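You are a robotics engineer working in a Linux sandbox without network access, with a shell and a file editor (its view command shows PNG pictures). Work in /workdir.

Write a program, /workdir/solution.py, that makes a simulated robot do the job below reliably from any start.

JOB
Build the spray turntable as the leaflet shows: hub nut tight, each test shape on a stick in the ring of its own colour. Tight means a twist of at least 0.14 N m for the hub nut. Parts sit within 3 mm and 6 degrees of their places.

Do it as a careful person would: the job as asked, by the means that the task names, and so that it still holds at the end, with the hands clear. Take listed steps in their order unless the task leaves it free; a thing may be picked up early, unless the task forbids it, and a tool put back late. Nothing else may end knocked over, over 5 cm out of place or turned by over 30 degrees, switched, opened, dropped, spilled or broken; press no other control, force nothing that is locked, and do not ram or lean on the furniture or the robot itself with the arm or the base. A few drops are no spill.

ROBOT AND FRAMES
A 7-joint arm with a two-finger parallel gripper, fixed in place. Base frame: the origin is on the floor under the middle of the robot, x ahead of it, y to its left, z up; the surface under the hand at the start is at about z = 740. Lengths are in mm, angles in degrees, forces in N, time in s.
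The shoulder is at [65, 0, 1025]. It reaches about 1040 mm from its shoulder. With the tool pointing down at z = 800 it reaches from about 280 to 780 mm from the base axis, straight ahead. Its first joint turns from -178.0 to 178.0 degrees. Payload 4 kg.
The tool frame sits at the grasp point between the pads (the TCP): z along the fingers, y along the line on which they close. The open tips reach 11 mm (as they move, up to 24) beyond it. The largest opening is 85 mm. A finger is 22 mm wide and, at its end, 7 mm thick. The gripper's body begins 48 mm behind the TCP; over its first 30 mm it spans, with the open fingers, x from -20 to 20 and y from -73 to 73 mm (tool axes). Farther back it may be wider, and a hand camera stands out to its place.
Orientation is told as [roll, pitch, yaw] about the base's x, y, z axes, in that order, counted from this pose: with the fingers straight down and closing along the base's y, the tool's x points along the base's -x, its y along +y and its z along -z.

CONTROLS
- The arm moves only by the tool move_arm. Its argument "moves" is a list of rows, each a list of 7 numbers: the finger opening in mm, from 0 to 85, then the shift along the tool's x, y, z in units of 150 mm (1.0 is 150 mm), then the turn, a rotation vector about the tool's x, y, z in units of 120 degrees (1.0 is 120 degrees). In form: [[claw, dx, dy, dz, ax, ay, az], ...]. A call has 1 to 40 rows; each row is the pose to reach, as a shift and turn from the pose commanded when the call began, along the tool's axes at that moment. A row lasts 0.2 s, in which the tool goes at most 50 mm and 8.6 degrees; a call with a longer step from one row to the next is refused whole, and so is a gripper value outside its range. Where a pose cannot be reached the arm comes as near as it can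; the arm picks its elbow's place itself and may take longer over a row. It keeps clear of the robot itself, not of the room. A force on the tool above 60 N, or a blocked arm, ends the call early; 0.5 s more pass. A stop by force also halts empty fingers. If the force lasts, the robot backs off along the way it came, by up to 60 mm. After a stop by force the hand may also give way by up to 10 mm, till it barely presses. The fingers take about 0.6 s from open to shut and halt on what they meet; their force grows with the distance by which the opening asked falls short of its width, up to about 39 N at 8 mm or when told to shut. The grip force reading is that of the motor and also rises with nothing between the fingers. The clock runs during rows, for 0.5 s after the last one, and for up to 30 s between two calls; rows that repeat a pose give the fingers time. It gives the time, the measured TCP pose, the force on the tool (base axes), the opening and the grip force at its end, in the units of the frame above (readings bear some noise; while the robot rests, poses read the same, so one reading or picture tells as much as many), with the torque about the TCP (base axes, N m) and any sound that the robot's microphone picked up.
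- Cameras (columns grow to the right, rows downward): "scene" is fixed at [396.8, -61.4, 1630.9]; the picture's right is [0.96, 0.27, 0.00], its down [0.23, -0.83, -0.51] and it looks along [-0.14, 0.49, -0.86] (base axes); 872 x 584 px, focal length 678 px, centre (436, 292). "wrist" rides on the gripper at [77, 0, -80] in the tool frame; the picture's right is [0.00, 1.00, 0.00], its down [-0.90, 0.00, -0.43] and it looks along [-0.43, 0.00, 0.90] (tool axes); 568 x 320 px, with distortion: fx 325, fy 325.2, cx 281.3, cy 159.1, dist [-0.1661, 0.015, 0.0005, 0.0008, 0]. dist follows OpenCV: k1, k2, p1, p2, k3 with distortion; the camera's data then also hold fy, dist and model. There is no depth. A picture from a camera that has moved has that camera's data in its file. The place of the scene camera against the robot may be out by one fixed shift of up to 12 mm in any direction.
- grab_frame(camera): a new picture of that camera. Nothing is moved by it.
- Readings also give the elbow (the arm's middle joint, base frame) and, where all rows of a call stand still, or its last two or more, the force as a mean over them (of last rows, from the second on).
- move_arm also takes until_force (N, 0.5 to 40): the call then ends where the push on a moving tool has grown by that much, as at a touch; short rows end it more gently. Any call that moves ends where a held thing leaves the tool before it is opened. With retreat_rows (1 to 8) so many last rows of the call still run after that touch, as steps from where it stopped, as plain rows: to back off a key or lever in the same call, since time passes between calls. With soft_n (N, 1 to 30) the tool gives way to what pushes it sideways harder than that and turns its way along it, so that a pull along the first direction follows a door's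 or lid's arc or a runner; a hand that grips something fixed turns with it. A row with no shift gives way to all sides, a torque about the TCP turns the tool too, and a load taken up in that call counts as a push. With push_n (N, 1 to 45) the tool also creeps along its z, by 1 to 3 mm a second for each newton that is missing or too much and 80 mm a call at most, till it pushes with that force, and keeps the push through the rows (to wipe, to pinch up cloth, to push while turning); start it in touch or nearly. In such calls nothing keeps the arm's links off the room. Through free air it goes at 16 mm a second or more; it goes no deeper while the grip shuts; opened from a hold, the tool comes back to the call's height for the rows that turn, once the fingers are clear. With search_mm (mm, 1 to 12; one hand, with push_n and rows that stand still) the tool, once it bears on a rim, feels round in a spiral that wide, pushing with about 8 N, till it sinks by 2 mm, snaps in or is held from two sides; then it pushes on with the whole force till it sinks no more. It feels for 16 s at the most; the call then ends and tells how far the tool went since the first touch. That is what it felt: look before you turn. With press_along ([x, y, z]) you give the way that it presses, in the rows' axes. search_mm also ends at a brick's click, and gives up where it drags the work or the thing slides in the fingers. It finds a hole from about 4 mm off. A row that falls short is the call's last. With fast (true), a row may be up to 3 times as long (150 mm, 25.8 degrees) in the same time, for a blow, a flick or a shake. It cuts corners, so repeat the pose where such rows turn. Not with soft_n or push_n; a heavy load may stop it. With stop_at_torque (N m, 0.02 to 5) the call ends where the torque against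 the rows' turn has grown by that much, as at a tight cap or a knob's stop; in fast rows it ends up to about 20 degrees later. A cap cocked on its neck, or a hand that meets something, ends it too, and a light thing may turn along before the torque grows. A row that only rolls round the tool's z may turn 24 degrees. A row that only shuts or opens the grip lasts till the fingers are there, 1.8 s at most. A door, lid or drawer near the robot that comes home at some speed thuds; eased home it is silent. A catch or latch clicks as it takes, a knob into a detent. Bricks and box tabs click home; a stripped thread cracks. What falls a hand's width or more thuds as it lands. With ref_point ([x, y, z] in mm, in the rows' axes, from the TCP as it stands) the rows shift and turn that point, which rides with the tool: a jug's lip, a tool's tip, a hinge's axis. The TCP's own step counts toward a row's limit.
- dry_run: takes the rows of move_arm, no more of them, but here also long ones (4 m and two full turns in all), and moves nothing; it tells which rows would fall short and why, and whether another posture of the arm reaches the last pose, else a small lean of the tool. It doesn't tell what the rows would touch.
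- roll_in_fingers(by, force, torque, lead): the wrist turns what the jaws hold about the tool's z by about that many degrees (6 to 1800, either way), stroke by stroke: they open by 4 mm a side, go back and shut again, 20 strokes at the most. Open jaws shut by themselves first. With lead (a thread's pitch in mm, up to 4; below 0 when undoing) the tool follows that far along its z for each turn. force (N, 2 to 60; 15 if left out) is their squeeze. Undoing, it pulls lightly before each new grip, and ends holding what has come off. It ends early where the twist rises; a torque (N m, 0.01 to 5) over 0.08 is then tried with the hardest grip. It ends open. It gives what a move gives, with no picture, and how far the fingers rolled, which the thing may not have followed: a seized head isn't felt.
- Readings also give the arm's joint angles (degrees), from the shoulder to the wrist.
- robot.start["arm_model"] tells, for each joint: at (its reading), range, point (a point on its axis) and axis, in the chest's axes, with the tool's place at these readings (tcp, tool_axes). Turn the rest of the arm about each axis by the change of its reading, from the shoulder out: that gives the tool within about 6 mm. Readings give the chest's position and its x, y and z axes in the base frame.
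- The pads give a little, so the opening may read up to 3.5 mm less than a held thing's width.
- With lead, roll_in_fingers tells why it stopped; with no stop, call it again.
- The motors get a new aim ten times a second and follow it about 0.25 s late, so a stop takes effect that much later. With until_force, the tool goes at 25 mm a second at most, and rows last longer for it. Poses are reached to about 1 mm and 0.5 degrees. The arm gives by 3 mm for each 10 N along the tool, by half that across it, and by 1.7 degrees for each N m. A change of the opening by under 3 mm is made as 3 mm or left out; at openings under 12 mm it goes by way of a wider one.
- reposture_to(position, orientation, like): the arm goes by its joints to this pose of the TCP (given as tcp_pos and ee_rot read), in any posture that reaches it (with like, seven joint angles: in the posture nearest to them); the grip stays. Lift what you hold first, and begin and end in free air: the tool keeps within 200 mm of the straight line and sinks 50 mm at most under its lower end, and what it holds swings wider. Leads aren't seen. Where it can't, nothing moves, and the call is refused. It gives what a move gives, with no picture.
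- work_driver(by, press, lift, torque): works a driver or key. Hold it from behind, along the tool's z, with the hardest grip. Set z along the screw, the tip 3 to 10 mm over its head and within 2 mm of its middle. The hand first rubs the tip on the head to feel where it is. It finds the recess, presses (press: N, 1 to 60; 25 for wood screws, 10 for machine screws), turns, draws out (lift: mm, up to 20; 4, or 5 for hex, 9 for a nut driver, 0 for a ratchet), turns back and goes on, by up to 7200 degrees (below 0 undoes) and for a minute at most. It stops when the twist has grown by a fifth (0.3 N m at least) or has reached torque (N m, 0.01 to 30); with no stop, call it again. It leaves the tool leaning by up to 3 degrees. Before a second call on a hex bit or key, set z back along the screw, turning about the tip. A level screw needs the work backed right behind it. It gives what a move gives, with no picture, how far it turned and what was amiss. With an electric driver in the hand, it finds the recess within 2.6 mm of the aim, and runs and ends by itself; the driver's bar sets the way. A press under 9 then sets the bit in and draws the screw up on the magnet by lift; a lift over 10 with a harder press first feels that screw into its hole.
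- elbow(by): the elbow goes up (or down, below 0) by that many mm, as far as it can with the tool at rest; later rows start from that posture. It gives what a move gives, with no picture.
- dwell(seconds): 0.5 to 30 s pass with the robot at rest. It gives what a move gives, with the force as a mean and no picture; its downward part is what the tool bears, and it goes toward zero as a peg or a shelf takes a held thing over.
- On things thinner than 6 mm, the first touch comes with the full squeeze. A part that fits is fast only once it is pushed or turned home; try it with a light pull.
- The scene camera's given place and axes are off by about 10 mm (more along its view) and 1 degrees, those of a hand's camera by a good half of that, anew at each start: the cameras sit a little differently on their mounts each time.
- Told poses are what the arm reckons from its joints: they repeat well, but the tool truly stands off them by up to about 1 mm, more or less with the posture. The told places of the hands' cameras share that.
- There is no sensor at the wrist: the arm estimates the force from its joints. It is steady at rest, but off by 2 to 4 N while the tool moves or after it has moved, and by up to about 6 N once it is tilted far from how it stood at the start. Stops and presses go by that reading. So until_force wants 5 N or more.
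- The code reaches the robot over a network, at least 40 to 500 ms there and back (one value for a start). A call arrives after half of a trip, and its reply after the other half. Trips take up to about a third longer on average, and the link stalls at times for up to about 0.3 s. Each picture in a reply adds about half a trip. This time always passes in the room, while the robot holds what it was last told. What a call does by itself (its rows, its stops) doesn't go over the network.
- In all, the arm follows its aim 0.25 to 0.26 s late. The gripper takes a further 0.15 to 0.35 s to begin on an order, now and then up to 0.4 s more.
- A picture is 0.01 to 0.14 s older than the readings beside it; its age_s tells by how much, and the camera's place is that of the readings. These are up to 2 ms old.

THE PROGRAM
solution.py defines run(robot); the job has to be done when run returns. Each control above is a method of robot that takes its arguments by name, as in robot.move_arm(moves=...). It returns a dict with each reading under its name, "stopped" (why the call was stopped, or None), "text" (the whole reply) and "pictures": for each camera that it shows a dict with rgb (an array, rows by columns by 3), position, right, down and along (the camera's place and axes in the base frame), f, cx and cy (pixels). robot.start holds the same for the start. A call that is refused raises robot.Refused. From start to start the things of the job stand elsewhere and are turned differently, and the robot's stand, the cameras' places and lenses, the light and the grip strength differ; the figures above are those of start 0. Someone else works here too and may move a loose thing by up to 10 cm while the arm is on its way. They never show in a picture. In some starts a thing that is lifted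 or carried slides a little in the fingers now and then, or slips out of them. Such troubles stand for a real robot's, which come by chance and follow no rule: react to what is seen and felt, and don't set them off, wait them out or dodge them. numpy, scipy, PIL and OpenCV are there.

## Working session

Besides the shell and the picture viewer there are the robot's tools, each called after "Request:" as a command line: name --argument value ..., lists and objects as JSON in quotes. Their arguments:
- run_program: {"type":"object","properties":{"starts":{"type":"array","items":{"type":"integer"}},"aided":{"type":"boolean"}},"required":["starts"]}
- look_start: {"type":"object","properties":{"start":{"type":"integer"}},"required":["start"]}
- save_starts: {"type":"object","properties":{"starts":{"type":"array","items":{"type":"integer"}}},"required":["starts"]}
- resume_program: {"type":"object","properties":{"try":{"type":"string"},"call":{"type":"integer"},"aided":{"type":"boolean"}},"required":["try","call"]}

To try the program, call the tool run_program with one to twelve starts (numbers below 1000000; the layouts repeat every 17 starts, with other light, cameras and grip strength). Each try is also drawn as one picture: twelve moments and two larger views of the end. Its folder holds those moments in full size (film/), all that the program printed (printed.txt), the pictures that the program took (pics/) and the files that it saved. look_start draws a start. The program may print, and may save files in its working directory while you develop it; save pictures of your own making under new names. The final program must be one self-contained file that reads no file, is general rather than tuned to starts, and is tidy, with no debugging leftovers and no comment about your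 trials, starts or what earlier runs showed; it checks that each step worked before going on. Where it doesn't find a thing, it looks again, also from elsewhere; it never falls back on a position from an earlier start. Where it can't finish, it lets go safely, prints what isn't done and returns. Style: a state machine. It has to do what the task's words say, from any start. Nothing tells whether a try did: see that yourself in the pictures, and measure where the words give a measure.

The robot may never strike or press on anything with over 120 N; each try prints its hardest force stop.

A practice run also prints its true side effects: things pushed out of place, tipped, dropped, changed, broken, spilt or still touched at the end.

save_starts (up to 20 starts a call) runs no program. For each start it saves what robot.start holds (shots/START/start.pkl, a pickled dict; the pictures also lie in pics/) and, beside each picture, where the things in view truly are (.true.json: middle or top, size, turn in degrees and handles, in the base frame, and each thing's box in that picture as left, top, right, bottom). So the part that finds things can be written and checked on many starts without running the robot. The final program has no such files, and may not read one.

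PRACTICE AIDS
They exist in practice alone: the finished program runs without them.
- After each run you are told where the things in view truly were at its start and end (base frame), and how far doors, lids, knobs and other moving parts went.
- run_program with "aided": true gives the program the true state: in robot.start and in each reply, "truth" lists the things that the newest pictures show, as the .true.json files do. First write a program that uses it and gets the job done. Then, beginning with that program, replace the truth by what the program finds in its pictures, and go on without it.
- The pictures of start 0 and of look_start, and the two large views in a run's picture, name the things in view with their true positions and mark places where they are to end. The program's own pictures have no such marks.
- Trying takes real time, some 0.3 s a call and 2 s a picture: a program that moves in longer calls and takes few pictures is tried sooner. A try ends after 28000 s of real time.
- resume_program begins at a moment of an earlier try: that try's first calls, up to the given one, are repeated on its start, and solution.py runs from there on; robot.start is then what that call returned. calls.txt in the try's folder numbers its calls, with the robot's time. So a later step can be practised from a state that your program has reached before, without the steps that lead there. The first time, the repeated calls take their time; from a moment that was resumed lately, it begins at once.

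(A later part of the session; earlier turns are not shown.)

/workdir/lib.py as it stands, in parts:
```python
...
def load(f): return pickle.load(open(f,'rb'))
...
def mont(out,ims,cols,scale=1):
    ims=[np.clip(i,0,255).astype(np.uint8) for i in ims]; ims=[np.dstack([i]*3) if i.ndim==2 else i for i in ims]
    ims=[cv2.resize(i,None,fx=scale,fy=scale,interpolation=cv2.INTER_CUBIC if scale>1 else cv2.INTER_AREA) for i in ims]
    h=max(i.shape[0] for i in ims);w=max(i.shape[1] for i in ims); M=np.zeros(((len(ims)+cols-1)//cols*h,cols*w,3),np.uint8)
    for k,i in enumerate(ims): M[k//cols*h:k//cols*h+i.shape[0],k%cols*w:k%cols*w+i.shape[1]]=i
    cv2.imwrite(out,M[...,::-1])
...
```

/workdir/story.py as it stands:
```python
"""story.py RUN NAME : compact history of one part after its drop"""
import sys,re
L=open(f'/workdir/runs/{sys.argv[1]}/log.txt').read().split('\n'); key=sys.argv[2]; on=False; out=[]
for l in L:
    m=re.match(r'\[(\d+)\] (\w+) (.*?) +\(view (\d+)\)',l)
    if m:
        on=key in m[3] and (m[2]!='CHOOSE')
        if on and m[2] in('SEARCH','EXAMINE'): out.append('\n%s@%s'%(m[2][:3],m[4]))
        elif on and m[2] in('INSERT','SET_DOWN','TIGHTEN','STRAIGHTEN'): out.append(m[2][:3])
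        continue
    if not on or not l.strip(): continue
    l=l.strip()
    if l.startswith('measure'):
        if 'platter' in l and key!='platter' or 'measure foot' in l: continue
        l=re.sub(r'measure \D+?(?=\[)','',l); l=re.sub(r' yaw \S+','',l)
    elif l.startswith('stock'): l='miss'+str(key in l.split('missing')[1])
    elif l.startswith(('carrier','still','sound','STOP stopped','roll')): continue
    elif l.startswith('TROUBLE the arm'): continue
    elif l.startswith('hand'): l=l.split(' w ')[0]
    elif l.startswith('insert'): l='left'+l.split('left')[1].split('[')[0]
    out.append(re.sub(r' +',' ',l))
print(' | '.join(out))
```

Request:
run_program --starts '[6,0,3,4,5,9,11,12]' --aided true

```text
start 6: the program ran to its end; ended at 2247 s after 647 calls; force stops 0; side effects: none; picture: runs/036_start6/film.png
truly, at the start (base frame, mm): thrust bearing middle [218.0, 524.0, 752.0], turned -57.0 degrees; platter middle [193.0, 876.0, 764.0], turned 58.0 degrees; washer middle [103.0, 647.0, 755.0], turned -45.0 degrees; holding stick middle [548.0, 495.0, 785.0], turned -45.0 degrees; test shape middle [614.0, 245.0, 763.0], turned 87.0 degrees; holding stick middle [587.0, 456.0, 785.0], turned -45.0 degrees; test shape middle [595.0, 369.0, 763.0], turned 18.0 degrees; holding stick middle [626.0, 418.0, 785.0], turned -45.0 degrees; test shape middle [773.0, 345.0, 757.0], turned -149.0 degrees; holding stick middle [665.0, 379.0, 785.0], turned -45.0 degrees; test shape middle [492.0, 485.0, 763.0], turned 133.0 degrees; hub nut middle [177.0, 657.0, 754.0], turned 5.0 degrees; turntable foot middle [359.0, 571.0, 786.0], turned -45.0 degrees; turntable board middle [352.0, 564.0, 750.0], turned -45.0 degrees
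truly, at the end (base frame, mm): platter middle [359.0, 571.0, 793.0], turned 16.0 degrees; washer middle [360.0, 572.0, 814.0], turned -75.0 degrees; holding stick middle [548.0, 495.0, 785.0], turned -45.0 degrees; test shape middle [614.0, 245.0, 763.0], turned 87.0 degrees; holding stick middle [587.0, 456.0, 785.0], turned -45.0 degrees; test shape middle [595.0, 369.0, 763.0], turned 18.0 degrees; holding stick middle [626.0, 418.0, 785.0], turned -45.0 degrees; test shape middle [773.0, 345.0, 757.0], turned -149.0 degrees; holding stick middle [665.0, 379.0, 785.0], turned -45.0 degrees; test shape middle [492.0, 485.0, 763.0], turned 133.0 degrees; hub nut middle [258.0, 606.0, 754.0], turned 109.0 degrees; turntable foot middle [359.0, 571.0, 786.0], turned -45.0 degrees; turntable board middle [352.0, 564.0, 750.0], turned -45.0 degrees
truly, parts that move: brown carton right top flap turns from 90 (shut) to 0 (open) degrees: -0 at the start, -0 to -0 on the way, -0 at the end; brown carton right bottom flap turns from 90 (shut) to 0 (open) degrees: -0 at the start, -0 to -0 on the way, -0 at the end; brown carton right wall turns from 90 (shut) to 0 (open) degrees: 2 at the start, 2 to 2 on the way, 2 at the end
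hub nut: the arm was stopped on its way
Not done: hub nut, stick for the green ring, stick for the blue ring, stick for the red ring, stick for the yellow ring, green shape, blue shape, red shape, yellow shape

start 0: the program ran to its end; ended at 2504 s after 800 calls; force stops 0; side effects: none; picture: runs/036_start0/film.png
truly, at the start (base frame, mm): thrust bearing middle [72.0, 580.0, 752.0], turned 160.0 degrees; platter middle [20.0, 799.0, 764.0], turned -157.0 degrees; washer middle [-39.0, 576.0, 755.0], turned -45.0 degrees; holding stick middle [407.0, 425.0, 785.0], turned -45.0 degrees; test shape middle [521.0, 214.0, 763.0], turned -15.0 degrees; holding stick middle [446.0, 386.0, 785.0], turned -45.0 degrees; test shape middle [410.0, 225.0, 763.0], turned 50.0 degrees; holding stick middle [485.0, 347.0, 785.0], turned -45.0 degrees; test shape middle [438.0, 175.0, 763.0], turned -139.0 degrees; holding stick middle [524.0, 308.0, 785.0], turned -45.0 degrees; test shape middle [453.0, 467.0, 763.0], turned -67.0 degrees; hub nut middle [117.0, 655.0, 754.0], turned -51.0 degrees; turntable foot middle [218.0, 501.0, 786.0], turned -45.0 degrees; turntable board middle [211.0, 494.0, 750.0], turned -45.0 degrees
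truly, at the end (base frame, mm): platter middle [218.0, 501.0, 793.0], turned -180.0 degrees; washer middle [-39.0, 576.0, 755.0], turned -45.0 degrees; holding stick middle [407.0, 425.0, 785.0], turned -45.0 degrees; test shape middle [521.0, 214.0, 763.0], turned -15.0 degrees; holding stick middle [446.0, 386.0, 785.0], turned -45.0 degrees; test shape middle [410.0, 225.0, 763.0], turned 50.0 degrees; holding stick middle [485.0, 347.0, 785.0], turned -45.0 degrees; test shape middle [438.0, 175.0, 763.0], turned -139.0 degrees; holding stick middle [524.0, 308.0, 785.0], turned -45.0 degrees; test shape middle [453.0, 467.0, 763.0], turned -67.0 degrees; hub nut middle [117.0, 655.0, 754.0], turned -51.0 degrees; turntable foot middle [218.0, 501.0, 786.0], turned -45.0 degrees; turntable board middle [211.0, 494.0, 750.0], turned -45.0 degrees
truly, parts that move: brown carton right top flap turns from 90 (shut) to 0 (open) degrees: -0 at the start, -0 to -0 on the way, -0 at the end; brown carton right wall turns from 90 (shut) to 0 (open) degrees: 2 at the start, 2 to 2 on the way, 2 at the end
washer: the arm was stopped on its way
washer: the arm was stopped on its way
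washer: the arm was stopped on its way
washer: the arm was stopped on its way
washer: the arm was stopped on its way
washer: the arm was stopped on its way
washer: the arm was stopped on its way
washer: the arm was stopped on its way
washer: the arm was stopped on its way
washer: the arm was stopped on its way
washer: the arm was stopped on its way
washer: the arm was stopped on its way
washer: the arm was stopped on its way
washer: the arm was stopped on its way
washer: the arm was stopped on its way
washer: the arm was stopped on its way
washer: the arm was stopped on its way
washer: the arm was stopped on its way
washer: the arm was stopped on its way
washer: the arm was stopped on its way
washer: the arm was stopped on its way
washer: the arm was stopped on its way
washer: the arm was stopped on its way
washer: the arm was stopped on its way
washer: the arm was stopped on its way
washer: the arm was stopped on its way
washer: the arm was stopped on its way
washer: the arm was stopped on its way
washer: the arm was stopped on its way
washer: the arm was stopped on its way
washer: the arm was stopped on its way
washer: the arm was stopped on its way
Not done: washer, hub nut, stick for the green ring, stick for the blue ring, stick for the red ring, stick for the yellow ring, green shape, blue shape, red shape, yellow shape

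start 3: the program ran to its end; ended at 4960 s after 1549 calls; force stops 0; side effects: none; picture: runs/036_start3/film.png
truly, at the start (base frame, mm): thrust bearing middle [177.0, 499.0, 752.0], turned -136.0 degrees; platter middle [225.0, 690.0, 764.0], turned -137.0 degrees; washer middle [67.0, 612.0, 755.0], turned -45.0 degrees; holding stick middle [513.0, 460.0, 785.0], turned -45.0 degrees; test shape middle [427.0, 305.0, 763.0], turned -121.0 degrees; holding stick middle [552.0, 421.0, 785.0], turned -45.0 degrees; test shape middle [590.0, 195.0, 757.0], turned -16.0 degrees; holding stick middle [591.0, 382.0, 785.0], turned -45.0 degrees; test shape middle [612.0, 457.0, 763.0], turned -57.0 degrees; holding stick middle [630.0, 343.0, 785.0], turned -45.0 degrees; test shape middle [334.0, 359.0, 763.0], turned -117.0 degrees; hub nut middle [60.0, 774.0, 754.0], turned -84.0 degrees
truly, at the end (base frame, mm): platter middle [324.0, 536.0, 793.0], turned -49.0 degrees; washer middle [324.0, 536.0, 814.0], turned 176.0 degrees; holding stick middle [385.0, 532.0, 820.0], turned 24.0 degrees; test shape middle [427.0, 305.0, 763.0], turned -121.0 degrees; holding stick middle [328.0, 598.0, 817.0], turned -13.0 degrees; test shape middle [590.0, 195.0, 757.0], turned -16.0 degrees; holding stick middle [261.0, 540.0, 815.0], turned -46.0 degrees; test shape middle [383.0, 532.0, 864.0], turned 87.0 degrees; holding stick middle [319.0, 474.0, 818.0], turned -20.0 degrees; test shape middle [370.0, 553.0, 808.0], turned -121.0 degrees; hub nut middle [324.0, 536.0, 824.0], turned -139.0 degrees; turntable foot middle [324.0, 536.0, 786.0], turned -45.0 degrees; turntable board middle [317.0, 529.0, 750.0], turned -45.0 degrees
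truly, parts that move: brown carton right bottom flap turns from 90 (shut) to 0 (open) degrees: -0 at the start, -0 to -0 on the way, -0 at the end; brown carton right wall turns from 90 (shut) to 0 (open) degrees: 2 at the start, 2 to 2 on the way, 2 at the end; brown carton right top flap turns from 90 (shut) to 0 (open) degrees: -0 at the start, -0 to -0 on the way, -0 at the end
thrust bearing: the arm was stopped on its way
stick for the green ring: the arm was stopped on its way
stick for the green ring: there is no way to it
stick for the red ring: the arm was stopped on its way
green shape: the arm was stopped on its way
green shape: there is no way to it
blue shape: the arm was stopped on its way
blue shape: no grasp or push reaches it
blue shape: no grasp or push reaches it
blue shape: no grasp or push reaches it
blue shape: no grasp or push reaches it
blue shape: no grasp or push reaches it
blue shape: no grasp or push reaches it
blue shape: no grasp or push reaches it
blue shape: no grasp or push reaches it
blue shape: no grasp or push reaches it
blue shape: no grasp or push reaches it
blue shape: no grasp or push reaches it
blue shape: no grasp or push reaches it
blue shape: no grasp or push reaches it
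blue shape: no grasp or push reaches it
blue shape: no grasp or push reaches it
Not done: blue shape, red shape, yellow shape

start 4: the program ran to its end; ended at 4793 s after 2526 calls; force stops 0; side effects: none; picture: runs/036_start4/film.png
truly, at the start (base frame, mm): thrust bearing middle [470.0, 644.0, 752.0], turned 109.0 degrees; platter middle [665.0, 723.0, 764.0], turned 88.0 degrees; washer middle [480.0, 585.0, 755.0], turned -90.0 degrees; holding stick middle [688.0, 163.0, 785.0], turned -90.0 degrees; test shape middle [627.0, -23.0, 763.0], turned 38.0 degrees; holding stick middle [688.0, 108.0, 785.0], turned -90.0 degrees; test shape middle [588.0, 81.0, 763.0], turned -174.0 degrees; holding stick middle [688.0, 53.0, 785.0], turned -90.0 degrees; test shape middle [629.0, 174.0, 763.0], turned -64.0 degrees; holding stick middle [688.0, -2.0, 785.0], turned -90.0 degrees; test shape middle [766.0, 78.0, 763.0], turned 26.0 degrees; hub nut middle [552.0, 485.0, 754.0], turned -110.0 degrees; turntable foot middle [608.0, 350.0, 786.0], turned -90.0 degrees; turntable board middle [598.0, 350.0, 750.0], turned -90.0 degrees
truly, at the end (base frame, mm): platter middle [608.0, 350.0, 793.0], turned -78.0 degrees; washer middle [608.0, 350.0, 814.0], turned -169.0 degrees; holding stick middle [660.0, 318.0, 819.0], turned -119.0 degrees; test shape middle [627.0, -23.0, 763.0], turned 38.0 degrees; holding stick middle [655.0, 258.0, 785.0], turned 152.0 degrees; test shape middle [588.0, 81.0, 763.0], turned -174.0 degrees; holding stick middle [688.0, 52.0, 785.0], turned -87.0 degrees; test shape middle [629.0, 174.0, 763.0], turned -64.0 degrees; holding stick middle [688.0, -2.0, 785.0], turned -90.0 degrees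; test shape middle [766.0, 78.0, 763.0], turned 26.0 degrees; hub nut middle [608.0, 350.0, 824.0], turned -124.0 degrees; turntable board middle [598.0, 350.0, 750.0], turned -90.0 degrees
truly, parts that move: brown carton right top flap turns from 90 (shut) to 0 (open) degrees: -0 at the start, -0 to -0 on the way, -0 at the end
washer: the arm was stopped on its way
stick for the green ring: there is no way to it
stick for the green ring: the camera cannot get near
stick for the blue ring: there is no way to it
stick for the blue ring: there is no way to it
stick for the blue ring: there is no way to it
stick for the blue ring: there is no way to it
stick for the blue ring: the arm was stopped on its way
stick for the blue ring: there is no way to its place
stick for the blue ring: there is no way to it
stick for the blue ring: the camera cannot get near
stick for the blue ring: the camera cannot get near
stick for the blue ring: the camera cannot get near
stick for the blue ring: the camera cannot get near
stick for the blue ring: the camera cannot get near
stick for the blue ring: the camera cannot get near
stick for the blue ring: the camera cannot get near
stick for the blue ring: the camera cannot get near
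stick for the blue ring: the camera cannot get near
Not done: stick for the blue ring, stick for the red ring, stick for the yellow ring, green shape, blue shape, red shape, yellow shape

start 5: the program ran to its end; ended at 2557 s after 887 calls; force stops 0; side effects: none; picture: runs/036_start5/film.png
truly, at the start (base frame, mm): thrust bearing middle [121.0, 579.0, 752.0], turned 0.0 degrees; platter middle [39.0, 776.0, 764.0], turned 137.0 degrees; washer middle [-4.0, 612.0, 755.0], turned -45.0 degrees; holding stick middle [442.0, 460.0, 785.0], turned -45.0 degrees; test shape middle [513.0, 178.0, 757.0], turned 127.0 degrees; holding stick middle [481.0, 421.0, 785.0], turned -45.0 degrees; test shape middle [476.0, 332.0, 763.0], turned -13.0 degrees; holding stick middle [520.0, 382.0, 785.0], turned -45.0 degrees; test shape middle [286.0, 404.0, 763.0], turned -123.0 degrees; holding stick middle [559.0, 343.0, 785.0], turned -45.0 degrees; test shape middle [361.0, 343.0, 763.0], turned 101.0 degrees; hub nut middle [-148.0, 694.0, 754.0], turned 156.0 degrees; turntable foot middle [253.0, 536.0, 786.0], turned -45.0 degrees; turntable board middle [246.0, 529.0, 750.0], turned -45.0 degrees; ink middle [660.0, 243.0, 777.0], turned -45.0 degrees; fixative middle [734.0, 267.0, 777.0], turned -45.0 degrees
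truly, at the end (base frame, mm): platter middle [253.0, 536.0, 793.0], turned -48.0 degrees; washer middle [253.0, 536.0, 814.0], turned 104.0 degrees; holding stick middle [314.0, 533.0, 820.0], turned -76.0 degrees; test shape middle [188.0, 540.0, 860.0], turned -93.0 degrees; holding stick middle [256.0, 598.0, 817.0], turned -28.0 degrees; test shape middle [246.0, 475.0, 862.0], turned -3.0 degrees; holding stick middle [190.0, 540.0, 815.0], turned 38.0 degrees; test shape middle [312.0, 533.0, 864.0], turned 87.0 degrees; holding stick middle [248.0, 474.0, 817.0], turned -3.0 degrees; test shape middle [254.0, 598.0, 862.0], turned 177.0 degrees; hub nut middle [253.0, 536.0, 824.0], turned -75.0 degrees; turntable foot middle [253.0, 536.0, 786.0], turned -47.0 degrees; turntable board middle [246.0, 529.0, 750.0], turned -45.0 degrees; turntable leaflet middle [521.0, 768.0, 873.0], turned -47.0 degrees
truly, parts that move: brown carton right bottom flap turns from 90 (shut) to 0 (open) degrees: -0 at the start, -0 to -0 on the way, -0 at the end; brown carton right wall turns from 90 (shut) to 0 (open) degrees: 2 at the start, 2 to 2 on the way, 2 at the end; brown carton right top flap turns from 90 (shut) to 0 (open) degrees: -0 at the start, -0 to -0 on the way, -0 at the end
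hub nut: the arm was stopped on its way
stick for the green ring: the arm was stopped on its way
stick for the red ring: the arm was stopped on its way
blue shape: the arm was stopped on its way
red shape: the arm was stopped on its way
The turntable is built.

start 9: the program ran to its end; ended at 2642 s after 799 calls; force stops 0; side effects: t stick2 on the floor; picture: runs/036_start9/film.png
truly, at the start (base frame, mm): thrust bearing middle [255.0, 366.0, 752.0], turned 149.0 degrees; platter middle [144.0, 712.0, 764.0], turned 138.0 degrees; washer middle [32.0, 576.0, 755.0], turned -45.0 degrees; holding stick middle [478.0, 425.0, 785.0], turned -45.0 degrees; test shape middle [634.0, 364.0, 763.0], turned -52.0 degrees; holding stick middle [517.0, 386.0, 785.0], turned -45.0 degrees; test shape middle [453.0, 489.0, 763.0], turned 29.0 degrees; holding stick middle [555.0, 347.0, 785.0], turned -45.0 degrees; test shape middle [402.0, 389.0, 763.0], turned -28.0 degrees; holding stick middle [594.0, 308.0, 785.0], turned -45.0 degrees; test shape middle [580.0, 110.0, 754.0], turned -169.0 degrees; hub nut middle [-100.0, 640.0, 754.0], turned 158.0 degrees; ink middle [695.0, 207.0, 777.0], turned -45.0 degrees; thinner middle [748.0, 161.0, 777.0], turned -45.0 degrees
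truly, at the end (base frame, mm): platter middle [289.0, 501.0, 793.0], turned -45.0 degrees; washer middle [289.0, 500.0, 814.0], turned 68.0 degrees; holding stick middle [350.0, 501.0, 820.0], turned -17.0 degrees; test shape middle [634.0, 364.0, 763.0], turned -52.0 degrees; holding stick middle [287.0, 563.0, 817.0], turned -13.0 degrees; test shape middle [453.0, 489.0, 763.0], turned 29.0 degrees; holding stick middle [81.0, 320.0, 6.0], turned -142.0 degrees; test shape middle [402.0, 389.0, 763.0], turned -28.0 degrees; holding stick middle [594.0, 308.0, 785.0], turned -45.0 degrees; test shape middle [580.0, 110.0, 754.0], turned -169.0 degrees; hub nut middle [288.0, 501.0, 824.0], turned 113.0 degrees; turntable foot middle [288.0, 501.0, 786.0], turned -48.0 degrees; turntable board middle [281.0, 494.0, 750.0], turned -45.0 degrees
truly, parts that move: brown carton right bottom flap turns from 90 (shut) to 0 (open) degrees: -0 at the start, -0 to -0 on the way, -0 at the end; brown carton right wall turns from 90 (shut) to 0 (open) degrees: 2 at the start, 2 to 2 on the way, 2 at the end; brown carton right top flap turns from 90 (shut) to 0 (open) degrees: -0 at the start, -0 to -0 on the way, -0 at the end
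washer: the arm was stopped on its way
stick for the red ring: the arm was stopped on its way
Not done: stick for the red ring, stick for the yellow ring, green shape, blue shape, red shape, yellow shape

start 11: the program ran to its end; ended at 2934 s after 817 calls; force stops 0; side effects: none; picture: runs/036_start11/film.png
truly, at the start (base frame, mm): thrust bearing middle [319.0, 439.0, 751.0], turned 2.0 degrees; platter middle [535.0, 539.0, 764.0], turned -97.0 degrees; washer middle [380.0, 585.0, 755.0], turned -90.0 degrees; holding stick middle [588.0, 163.0, 785.0], turned -90.0 degrees; test shape middle [650.0, 199.0, 763.0], turned 33.0 degrees; holding stick middle [588.0, 108.0, 785.0], turned -90.0 degrees; test shape middle [401.0, 219.0, 763.0], turned 88.0 degrees; holding stick middle [588.0, 53.0, 785.0], turned -90.0 degrees; test shape middle [473.0, -67.0, 763.0], turned 67.0 degrees; holding stick middle [588.0, -2.0, 785.0], turned -90.0 degrees; test shape middle [424.0, 65.0, 763.0], turned -75.0 degrees; hub nut middle [364.0, 715.0, 754.0], turned 98.0 degrees; turntable foot middle [508.0, 350.0, 786.0], turned -90.0 degrees; turntable board middle [498.0, 350.0, 750.0], turned -90.0 degrees; turntable leaflet middle [810.0, 310.0, 873.0], turned -90.0 degrees
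truly, at the end (base frame, mm): platter middle [508.0, 350.0, 793.0], turned -105.0 degrees; washer middle [508.0, 349.0, 814.0], turned 131.0 degrees; holding stick middle [634.0, 174.0, 752.0], turned 50.0 degrees; test shape middle [652.0, 201.0, 763.0], turned 32.0 degrees; holding stick middle [588.0, 108.0, 785.0], turned -90.0 degrees; test shape middle [401.0, 219.0, 763.0], turned 88.0 degrees; holding stick middle [588.0, 53.0, 785.0], turned -90.0 degrees; test shape middle [473.0, -67.0, 763.0], turned 67.0 degrees; holding stick middle [588.0, -2.0, 785.0], turned -90.0 degrees; test shape middle [424.0, 65.0, 763.0], turned -75.0 degrees; hub nut middle [508.0, 350.0, 824.0], turned -4.0 degrees; turntable board middle [498.0, 350.0, 750.0], turned -90.0 degrees
truly, parts that move: brown carton right bottom flap turns from 90 (shut) to 0 (open) degrees: -0 at the start, -0 to -0 on the way, -0 at the end; brown carton back top flap turns from 90 (shut) to 0 (open) degrees: 0 at the start, 0 to 0 on the way, 0 at the end; brown carton right top flap turns from 90 (shut) to 0 (open) degrees: -0 at the start, -0 to -0 on the way, -0 at the end; brown carton right wall turns from 90 (shut) to 0 (open) degrees: 2 at the start, 2 to 2 on the way, 2 at the end; brown carton back bottom flap turns from 90 (shut) to 0 (open) degrees: 0 at the start, 0 to 0 on the way, 0 at the end
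washer: the arm was stopped on its way
stick for the green ring: the arm was stopped on its way
stick for the green ring: no grasp or push reaches it
stick for the green ring: no grasp or push reaches it
stick for the green ring: no grasp or push reaches it
stick for the green ring: no grasp or push reaches it
stick for the green ring: no grasp or push reaches it
stick for the green ring: no grasp or push reaches it
stick for the green ring: no grasp or push reaches it
stick for the green ring: no grasp or push reaches it
stick for the green ring: no grasp or push reaches it
stick for the green ring: no grasp or push reaches it
stick for the green ring: no grasp or push reaches it
stick for the green ring: no grasp or push reaches it
stick for the green ring: no grasp or push reaches it
stick for the green ring: no grasp or push reaches it
stick for the green ring: no grasp or push reaches it
Not done: stick for the green ring, stick for the blue ring, stick for the red ring, stick for the yellow ring, green shape, blue shape, red shape, yellow shape

start 12: the program ran to its end; ended at 3028 s after 845 calls; force stops 0; side effects: none; picture: runs/036_start12/film.png
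truly, at the start (base frame, mm): thrust bearing middle [451.0, 692.0, 752.0], turned -6.0 degrees; platter middle [641.0, 539.0, 764.0], turned 21.0 degrees; washer middle [480.0, 535.0, 755.0], turned -90.0 degrees; holding stick middle [688.0, 113.0, 785.0], turned -90.0 degrees; test shape middle [542.0, -129.0, 757.0], turned -118.0 degrees; holding stick middle [688.0, 58.0, 785.0], turned -90.0 degrees; test shape middle [714.0, 176.0, 763.0], turned -29.0 degrees; holding stick middle [688.0, 3.0, 785.0], turned -90.0 degrees; test shape middle [576.0, 111.0, 763.0], turned 14.0 degrees; holding stick middle [688.0, -52.0, 785.0], turned -90.0 degrees; test shape middle [525.0, 37.0, 763.0], turned 138.0 degrees; hub nut middle [488.0, 372.0, 754.0], turned 91.0 degrees; turntable board middle [598.0, 300.0, 750.0], turned -90.0 degrees; turntable foot middle [608.0, 300.0, 786.0], turned -90.0 degrees
truly, at the end (base frame, mm): platter middle [608.0, 300.0, 793.0], turned -90.0 degrees; washer middle [608.0, 301.0, 814.0], turned 83.0 degrees; holding stick middle [651.0, 257.0, 820.0], turned -80.0 degrees; test shape middle [542.0, -129.0, 757.0], turned -118.0 degrees; holding stick middle [556.0, 40.0, 752.0], turned -2.0 degrees; test shape middle [714.0, 176.0, 763.0], turned -29.0 degrees; holding stick middle [691.0, -2.0, 786.0], turned -92.0 degrees; test shape middle [576.0, 111.0, 763.0], turned 14.0 degrees; holding stick middle [688.0, -52.0, 785.0], turned -90.0 degrees; test shape middle [525.0, 37.0, 763.0], turned 138.0 degrees; hub nut middle [608.0, 300.0, 824.0], turned 83.0 degrees; turntable foot middle [608.0, 300.0, 786.0], turned -90.0 degrees; turntable board middle [598.0, 300.0, 750.0], turned -90.0 degrees
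truly, parts that move: brown carton right bottom flap turns from 90 (shut) to 0 (open) degrees: -0 at the start, -0 to -0 on the way, -0 at the end; brown carton right wall turns from 90 (shut) to 0 (open) degrees: 2 at the start, 2 to 2 on the way, 2 at the end; brown carton back wall turns from 90 (shut) to 0 (open) degrees: 178 at the start, 178 to 178 on the way, 178 at the end
platter: the arm was stopped on its way
stick for the blue ring: the arm was stopped on its way
stick for the blue ring: the arm was stopped on its way
stick for the blue ring: no grasp or push reaches it
stick for the blue ring: no grasp or push reaches it
stick for the blue ring: no grasp or push reaches it
stick for the blue ring: no grasp or push reaches it
stick for the blue ring: no grasp or push reaches it
stick for the blue ring: no grasp or push reaches it
stick for the blue ring: no grasp or push reaches it
stick for the blue ring: no grasp or push reaches it
stick for the blue ring: no grasp or push reaches it
stick for the blue ring: no grasp or push reaches it
stick for the blue ring: no grasp or push reaches it
stick for the blue ring: no grasp or push reaches it
stick for the blue ring: no grasp or push reaches it
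stick for the blue ring: no grasp or push reaches it
Not done: stick for the blue ring, stick for the red ring, stick for the yellow ring, green shape, blue shape, red shape, yellow shape
```

```bash
cd /workdir; rm -rf runs/036_*/pics runs/03[01]_*/pics; sed -i "s/('carrier','still','sound','STOP stopped','roll')/('carrier','still','sound','STOP stopped','roll','elbow')/" story.py; python story.py 036_start6 "hub nut" | cut -c1-330 | head -14; echo; grep -n -m12 -A3 "washer" runs/036_start0/log.txt | grep -v elbow | cut -c1-250 | head -40
```

```text
EXA@39 | [177.6 656.8 755.6] tilt 0.3 0.94 0.90 0.97 err [ 0.6 -0.2 1.6] tilt 0 | plan seat w 31.7 lean 0 > 0 hold [ 0. -0. 0.] | [177.6 656.7 755.6] tilt 0.3 0.94 0.89 0.97 0.94 err [ 0.6 -0.3 1.6] tilt 0 | width 31.6 | DROP at row 6 of 13 [299.0, 599.2, 864.6] | STOP the held thing left the tool ['joint angles: [68.2, 55.1, 0.
SEA@43 | missFalse | 
EXA@55 | [864. 301.2 758. ] tilt 108.3 0.11 0.09 0.09 err [ 606. -304.8 4. ] tilt 180 | 
SEA@58 | missFalse | 
EXA@70 | [258.3 606. 759.6] tilt 4.0 0.50 0.46 0.43 err [ 0.3 -0. 5.6] tilt 180 | 
SEA@73 | missTrue | 
SEA@85 | missFalse | 
EXA@97 | [865.9 292.1 747.3] tilt 112.3 0.06 0.10 0.00 err [ 607.9 -313.9 -6.7] tilt 180 | 
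SEA@100 | missFalse | 
EXA@112 | [258.8 605.8 755.1] tilt 173.2 0.49 0.45 0.44 err [ 0.8 -0.2 1.1] tilt 180 | 
SEA@115 | missTrue | 
SEA@127 | missFalse | 
EXA@139 | [867.5 296.5 746.8] tilt 104.1 0.12 0.09 0.09 err [ 609.5 -309.5 -7.2] tilt 180 | 

2:will drop {'stick for the green ring', 'green shape', 'washer', 'stick for the red ring', 'red shape'}
3-[0] SURVEY   (view 1)
5-  stock cam [ 1.6 -3.6 -0.3 -0.4  0.5 -0.2] foot [217.9 501.1 746. ] leaflet [110.7 250.9  -6. ] missing []
--
45:[258] EXAMINE washer  (view 31)
47-  STOP stopped in row 6: the arm was blocked (arm near the robot's body); the commanded pose is now the measured one ['joint angles: [95.9, 20.3, 28.3, 113.5, -22.1, 30.7, -67.4]'] to [-43.4 575.  846.6] (array([ 3.6, -4.5,  0. ]), np.float64(-124
48-TROUBLE the arm was stopped on its way
49:[263] RECOVER washer  (view 31)
50:[266] SEARCH washer  (view 31)
52-  stock cam [ 1.6 -3.6 -0.3 -0.4  0.5 -0.2] foot [218.  501.2 746. ] leaflet [110.6 251.1  -6. ] missing []
53:[337] CHOOSE washer  (view 43)
54:[337] EXAMINE washer  (view 43)
56-  STOP stopped in row 15: the arm was blocked (arm near the robot's body); the commanded pose is now the measured one ['joint angles: [105.4, 37.9, 2.1, 96.4, 9.5, 31.5, 12.6]'] to [-31.8 547.8 838.6] (array([18.6,  3.1,  0. ]), np.float64(-129.94
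57-TROUBLE the arm was stopped on its way
58:[383] RECOVER washer  (view 45)
59:[387] SEARCH washer  (view 45)
--
64:[460] CHOOSE washer  (view 57)
65:[460] EXAMINE washer  (view 57)
67-  STOP stopped in row 22: the arm was blocked (arm near the robot's body); the commanded pose is now the measured one ['joint angles: [103.7, 36.4, 3.8, 100.4, 0.7, 25.9, -19.9]'] to [-31.8 548.1 839. ] (array([18.6,  3.1,  0. ]), np.float64(-129.
68-TROUBLE the arm was stopped on its way
69:[506] RECOVER washer  (view 59)
70:[509] SEARCH washer  (view 59)
72-  stock cam [ 1.6 -3.6 -0.3 -0.4  0.5 -0.2] foot [218.1 501.1 746. ] leaflet [110.3 251.1  -6. ] missing []
73-[581] CHOOSE washer  (view 71)
```

```bash
cd /workdir; grep STOP runs/036_start0/log.txt | sed 's/; the commanded pose is now the measured one//' | cut -c1-260 | head -12; grep -h "near the robot" runs/0{26,30,31}*/log.txt runs/036_start[1-9]*/log.txt | sed 's/; the commanded pose is now the measured one//' | cut -c1-260 | head; sed -n 44,48p runs/036_start0/log.txt | cut -c1-200; sed -n 86,95p runs/036_start0/joints.txt; grep -n "RECOVER" runs/036_start0/log.txt | head -2
```

```text
  STOP stopped in row 6: the arm was blocked (arm near the robot's body) ['joint angles: [95.9, 20.3, 28.3, 113.5, -22.1, 30.7, -67.4]'] to [-43.4 575.  846.6] (array([ 3.6, -4.5,  0. ]), np.float64(-124.49503225108901))
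  STOP stopped in row 15: the arm was blocked (arm near the robot's body) ['joint angles: [105.4, 37.9, 2.1, 96.4, 9.5, 31.5, 12.6]'] to [-31.8 547.8 838.6] (array([18.6,  3.1,  0. ]), np.float64(-129.9468992596914))
  STOP stopped in row 22: the arm was blocked (arm near the robot's body) ['joint angles: [103.7, 36.4, 3.8, 100.4, 0.7, 25.9, -19.9]'] to [-31.8 548.1 839. ] (array([18.6,  3.1,  0. ]), np.float64(-129.95649146994043))
  STOP stopped in row 14: the arm was blocked (arm near the robot's body) ['joint angles: [105.3, 37.9, 1.7, 96.6, 10.4, 31.4, 16.9]'] to [-31.7 547.7 838.6] (array([18.6,  3.1,  0. ]), np.float64(-129.9539520512999))
  STOP stopped in row 15: the arm was blocked (arm near the robot's body) ['joint angles: [105.2, 38.0, 2.0, 96.4, 9.5, 31.5, 14.7]'] to [-31.8 547.9 838.3] (array([18.6,  3.1,  0. ]), np.float64(-129.94902095149865))
  STOP stopped in row 5: the arm was blocked (arm near the robot's body) ['joint angles: [101.7, 35.5, -4.0, 93.2, 15.9, 37.9, 4.3]'] to [  -2.8  721.6 1030.7] (array([ 18., -18.,   0.]), np.float64(-134.99466693436094))
  STOP stopped in row 14: the arm was blocked (arm near the robot's body) ['joint angles: [106.1, 38.3, 2.9, 97.2, 9.5, 30.3, 19.3]'] to [-31.7 545.4 832.6] (array([18.6,  3.1,  0. ]), np.float64(-129.9296982460815))
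  STOP stopped in row 13: the arm was blocked (arm near the robot's body) ['joint angles: [81.0, 16.1, -30.3, 122.3, 54.9, 41.8, 18.4]'] to [ 62.7 416.1 932.3] (array([ 23.5, -20.2,   0. ]), np.float64(-4.334193092354269))
  STOP stopped in row 25: the arm was blocked (arm near the robot's body) ['joint angles: [103.5, 35.9, 5.4, 101.9, -7.1, 24.0, -37.2]'] to [-31.7 548.2 839.2] (array([18.6,  3.1,  0. ]), np.float64(-129.9645224733918))
  STOP stopped in row 3: the arm was blocked (arm near the robot's body) ['joint angles: [99.7, 32.9, -0.2, 102.0, 1.1, 26.6, -44.3]'] to [-71.7 832.7 998.2] (array([ 39.4, -18. ,   0. ]), np.float64(-144.17111558509015))
  STOP stopped in row 1: the arm was blocked (arm near the robot's body) ['joint angles: [99.7, 32.9, -0.2, 102.0, 1.1, 26.6, -44.3]'] to [-31.3 533.3 886.1] (array([18.2,  2.7,  0. ]), np.float64(-123.70273762304917))
  STOP stopped in row 3: the arm was blocked (arm near the robot's body) ['joint angles: [99.7, 32.9, -0.2, 102.0, 1.1, 26.6, -44.3]'] to [ -16.1  757.9 1019.8] (array([ 28.9, -18.5,   0. ]), np.float64(-139.20681035362637))
[258] CHOOSE platter  (view 31)
[258] EXAMINE washer  (view 31)
  elbow [93.5, 17.1, 36.1, 116.5, -33.1, 31.6, -62.9] > [93.5, 17.1, 36.1, 116.5, -33.1, 31.6, -62.9] 2.1000000000000227 [ 0.   0.  -0.1] None
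  STOP stopped in row 6: the arm was blocked (arm near the robot's body); the commanded pose is now the measured one ['joint angles: [95.9, 20.3, 28.3, 113.5, -22.1, 30.7, -67.4]'] to [-43.4 575.  846
TROUBLE the arm was stopped on its way
131 move_arm 101.1 35.4 -5.1 96.2 16.5 35.2 6.7
132 move_arm 107.8 52.2 14.5 33.1 9.5 80.7 -55.8
134 move_arm 93.4 25.3 3.6 82.3 20.0 55.6 -54.5
136 move_arm 71.3 10.0 4.6 104.4 12.7 42.4 -29.7
138 move_arm 42.1 7.4 10.4 107.7 -10.6 40.6 19.5
140 move_arm 38.3 8.2 12.4 102.0 -8.4 63.7 20.8
142 move_arm 77.9 12.5 1.9 96.8 9.9 66.3 -31.7
144 move_arm 78.7 17.1 -40.0 99.4 39.4 64.4 -88.6
146 elbow 78.7 17.1 -40.0 99.4 39.4 64.4 -88.6
147 move_arm 90.0 41.4 -37.5 58.5 37.3 78.4 -80.6
49:[263] RECOVER washer  (view 31)
58:[383] RECOVER washer  (view 45)
```

View /workdir/runs/036_start0/film.png

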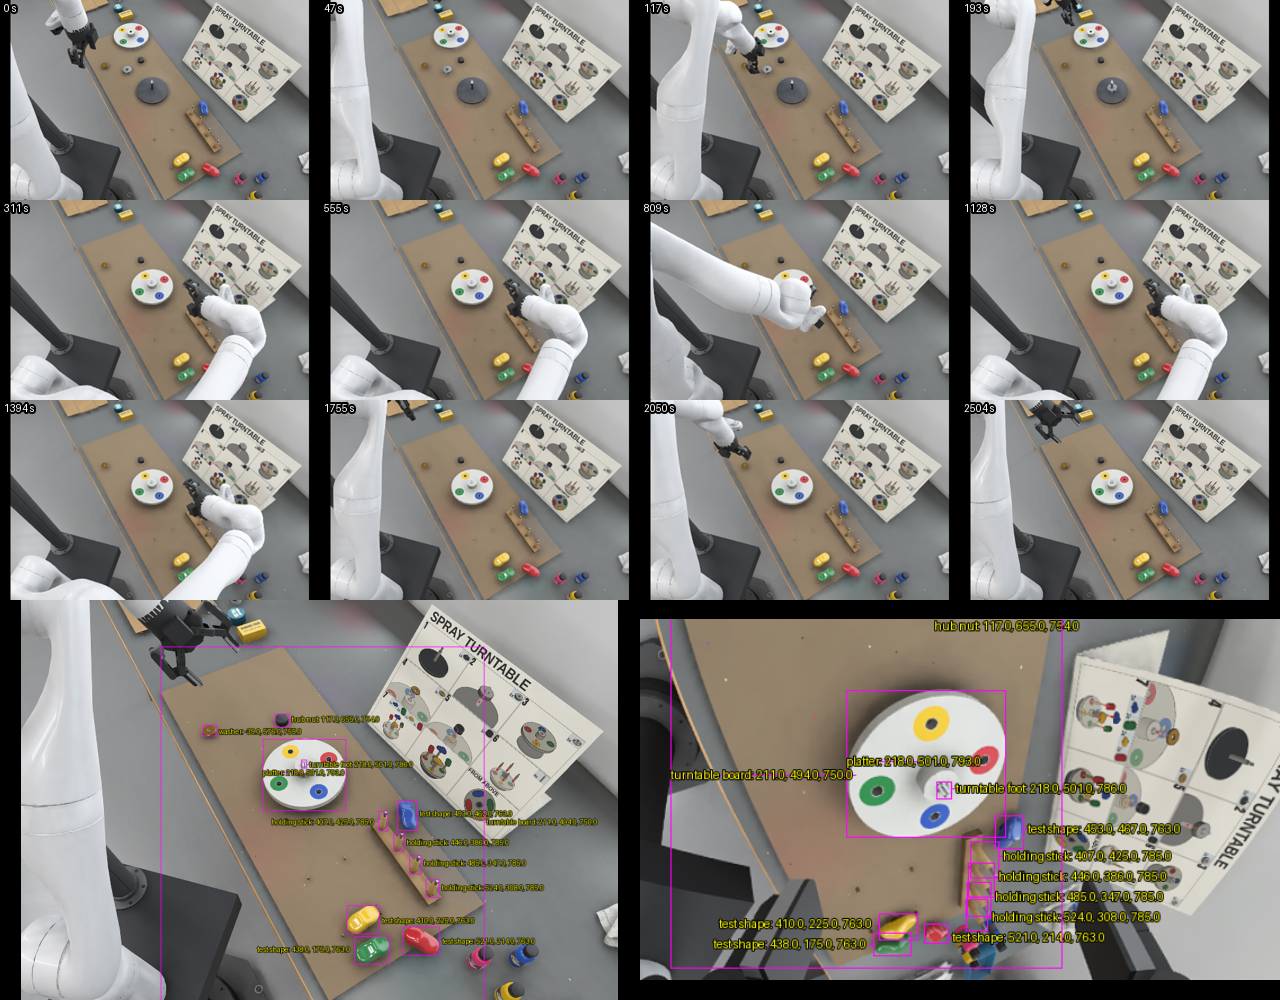

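```bash
cd /workdir; python - <<'E'
from lib import *
ims=[cv2.imread(f'shots/{s}/pics/000_scene.png')[...,::-1] for s in (0,1,2,3,5,8)]
mont('v/a.png',ims,3,0.55)
for s in range(17):
    st=load(f'shots/{s}/start.pkl'); print(s,st['pictures']['scene']['position'],st['chest position'],st['tcp_pos'],st['joint angles'])
print([k for k in st]); 
E
awk 'NR>=50 && NR<=68' runs/036_start0/joints.txt
```

```text
0 [ 396.8  -61.4 1630.9] [0.2, -0.1, 1024.8] [8.2, 424.9, 998.1] [94.4, 18.9, -3.2, 92.7, 1.2, 68.4, 82.2]
1 [-558.4  612.5 1522.1] [-0.0, 0.0, 1024.7] [360.9, 284.3, 1042.1] [39.1, 15.3, -5.4, 89.4, 1.5, 75.3, 135.4]
2 [ 330.2 -189.8 1661. ] [0.0, 0.0, 1024.8] [282.7, 359.3, 1023.1] [58.1, 17.0, 0.1, 90.6, 0.0, 72.4, 122.0]
3 [-651.   663.3 1654.3] [0.0, -0.1, 1024.7] [414.2, 103.5, 1095.0] [-38.4, 25.4, -82.2, 87.5, 25.2, 88.9, 136.5]
4 [ 299.6 1014.2 1518.5] [-0.0, 0.0, 1024.7] [434.9, 148.7, 1077.8] [-21.0, 23.3, -63.2, 84.6, 20.8, 84.8, 137.8]
5 [-515.2  750.2 1377.5] [0.1, 0.1, 1024.7] [400.0, 355.1, 989.9] [44.4, 27.4, -2.7, 81.1, 1.3, 71.4, 132.8]
6 [-235.   686.2 1695.1] [-0.0, 0.0, 1024.7] [273.1, 369.8, 987.8] [59.3, 19.2, -0.8, 94.2, 0.3, 66.6, 119.8]
7 [-830.   783.8 2118.8] [0.1, 0.0, 1024.9] [365.9, 278.5, 1000.3] [36.2, 17.2, -7.8, 94.9, 2.5, 68.0, 135.4]
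8 [-396.1  664.7 1693.3] [0.0, -0.0, 1024.9] [370.8, 307.2, 1052.7] [39.9, 18.1, -6.4, 83.6, 2.0, 78.4, 133.6]
9 [-627.4  822.4 1717.5] [-0.1, -0.2, 1024.8] [430.8, 160.2, 1089.6] [-19.0, 22.9, -63.1, 82.6, 20.4, 86.8, 136.6]
10 [ 496.7 -232.8 1360.7] [-0.0, 0.0, 1025.0] [166.7, 462.8, 1019.7] [76.0, 24.0, -1.4, 80.7, 0.6, 75.2, 102.6]
11 [ -77.4  864.  1925. ] [0.0, 0.0, 1024.7] [478.5, 257.3, 1018.0] [21.8, 27.3, -15.6, 77.0, 7.3, 76.6, 142.5]
12 [  43.2 -381.7 1389.6] [-0.1, -0.0, 1024.7] [401.2, 142.3, 1013.4] [-15.7, 16.2, -48.4, 99.8, 12.8, 69.7, 143.9]
13 [-245.6  806.2 1551.8] [-0.1, 0.1, 1024.7] [277.8, 366.7, 1055.8] [57.1, 16.4, -2.7, 85.2, 0.8, 78.3, 120.1]
14 [-332.3  415.9 1600.7] [-0.1, 0.1, 1024.8] [490.4, 233.9, 999.6] [11.4, 29.5, -27.9, 79.5, 13.8, 74.3, 140.1]
15 [-422.2  963.7 1360.9] [0.1, 0.0, 1024.8] [394.4, 283.8, 987.7] [31.7, 21.4, -12.0, 91.6, 4.7, 67.5, 135.4]
16 [ 322.9 -268.5 1419.3] [0.0, 0.1, 1024.8] [-45.0, 373.6, 1086.4] [76.7, 13.6, -37.0, 86.3, 8.2, 82.8, 65.9]
['stopped', 'text', 't', 'tcp_pos', 'ee_rot', 'wrist_force', 'torque', 'width', 'grasp_force', 'joint angles', 'elbow', 'chest position', 'chest axes', 'pictures', 'arm_model']
78 move_arm 91.4 38.6 29.1 106.9 -42.2 29.0 40.5
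79 move_arm 91.3 38.7 29.0 106.9 -42.3 28.9 40.6
80 move_arm 91.3 38.7 29.0 106.9 -42.3 28.9 40.6
81 move_arm 92.1 37.5 30.0 107.1 -41.0 30.0 39.6
82 move_arm 94.6 33.3 33.4 107.3 -36.9 33.8 36.2
83 move_arm 94.7 33.3 33.5 107.2 -36.8 33.9 36.1
84 move_arm 92.2 34.9 39.6 82.7 -29.1 66.5 23.0
86 elbow 78.7 31.7 16.1 82.0 -14.5 62.4 11.7
87 move_arm 86.1 26.6 -1.0 94.2 16.8 53.2 70.8
89 move_arm 92.9 18.5 27.4 112.2 -16.3 32.8 -33.5
90 move_arm 93.5 17.1 36.1 116.5 -33.1 31.6 -62.9
92 elbow 93.5 17.1 36.1 116.5 -33.1 31.6 -62.9
93 move_arm 95.9 20.3 28.3 113.5 -22.1 30.7 -67.4
94 move_arm 95.7 20.2 28.2 113.6 -22.3 30.8 -67.2
95 move_arm 97.9 17.0 30.3 112.8 -18.9 34.3 -70.3
96 move_arm 97.9 17.1 30.3 112.8 -18.9 34.3 -70.3
97 move_arm 106.0 49.5 1.8 44.5 26.1 64.1 -71.7
99 move_arm 87.2 33.3 -2.6 68.9 21.7 60.6 -52.2
101 move_arm 57.5 15.8 -4.5 96.8 11.9 43.5 -23.5
```

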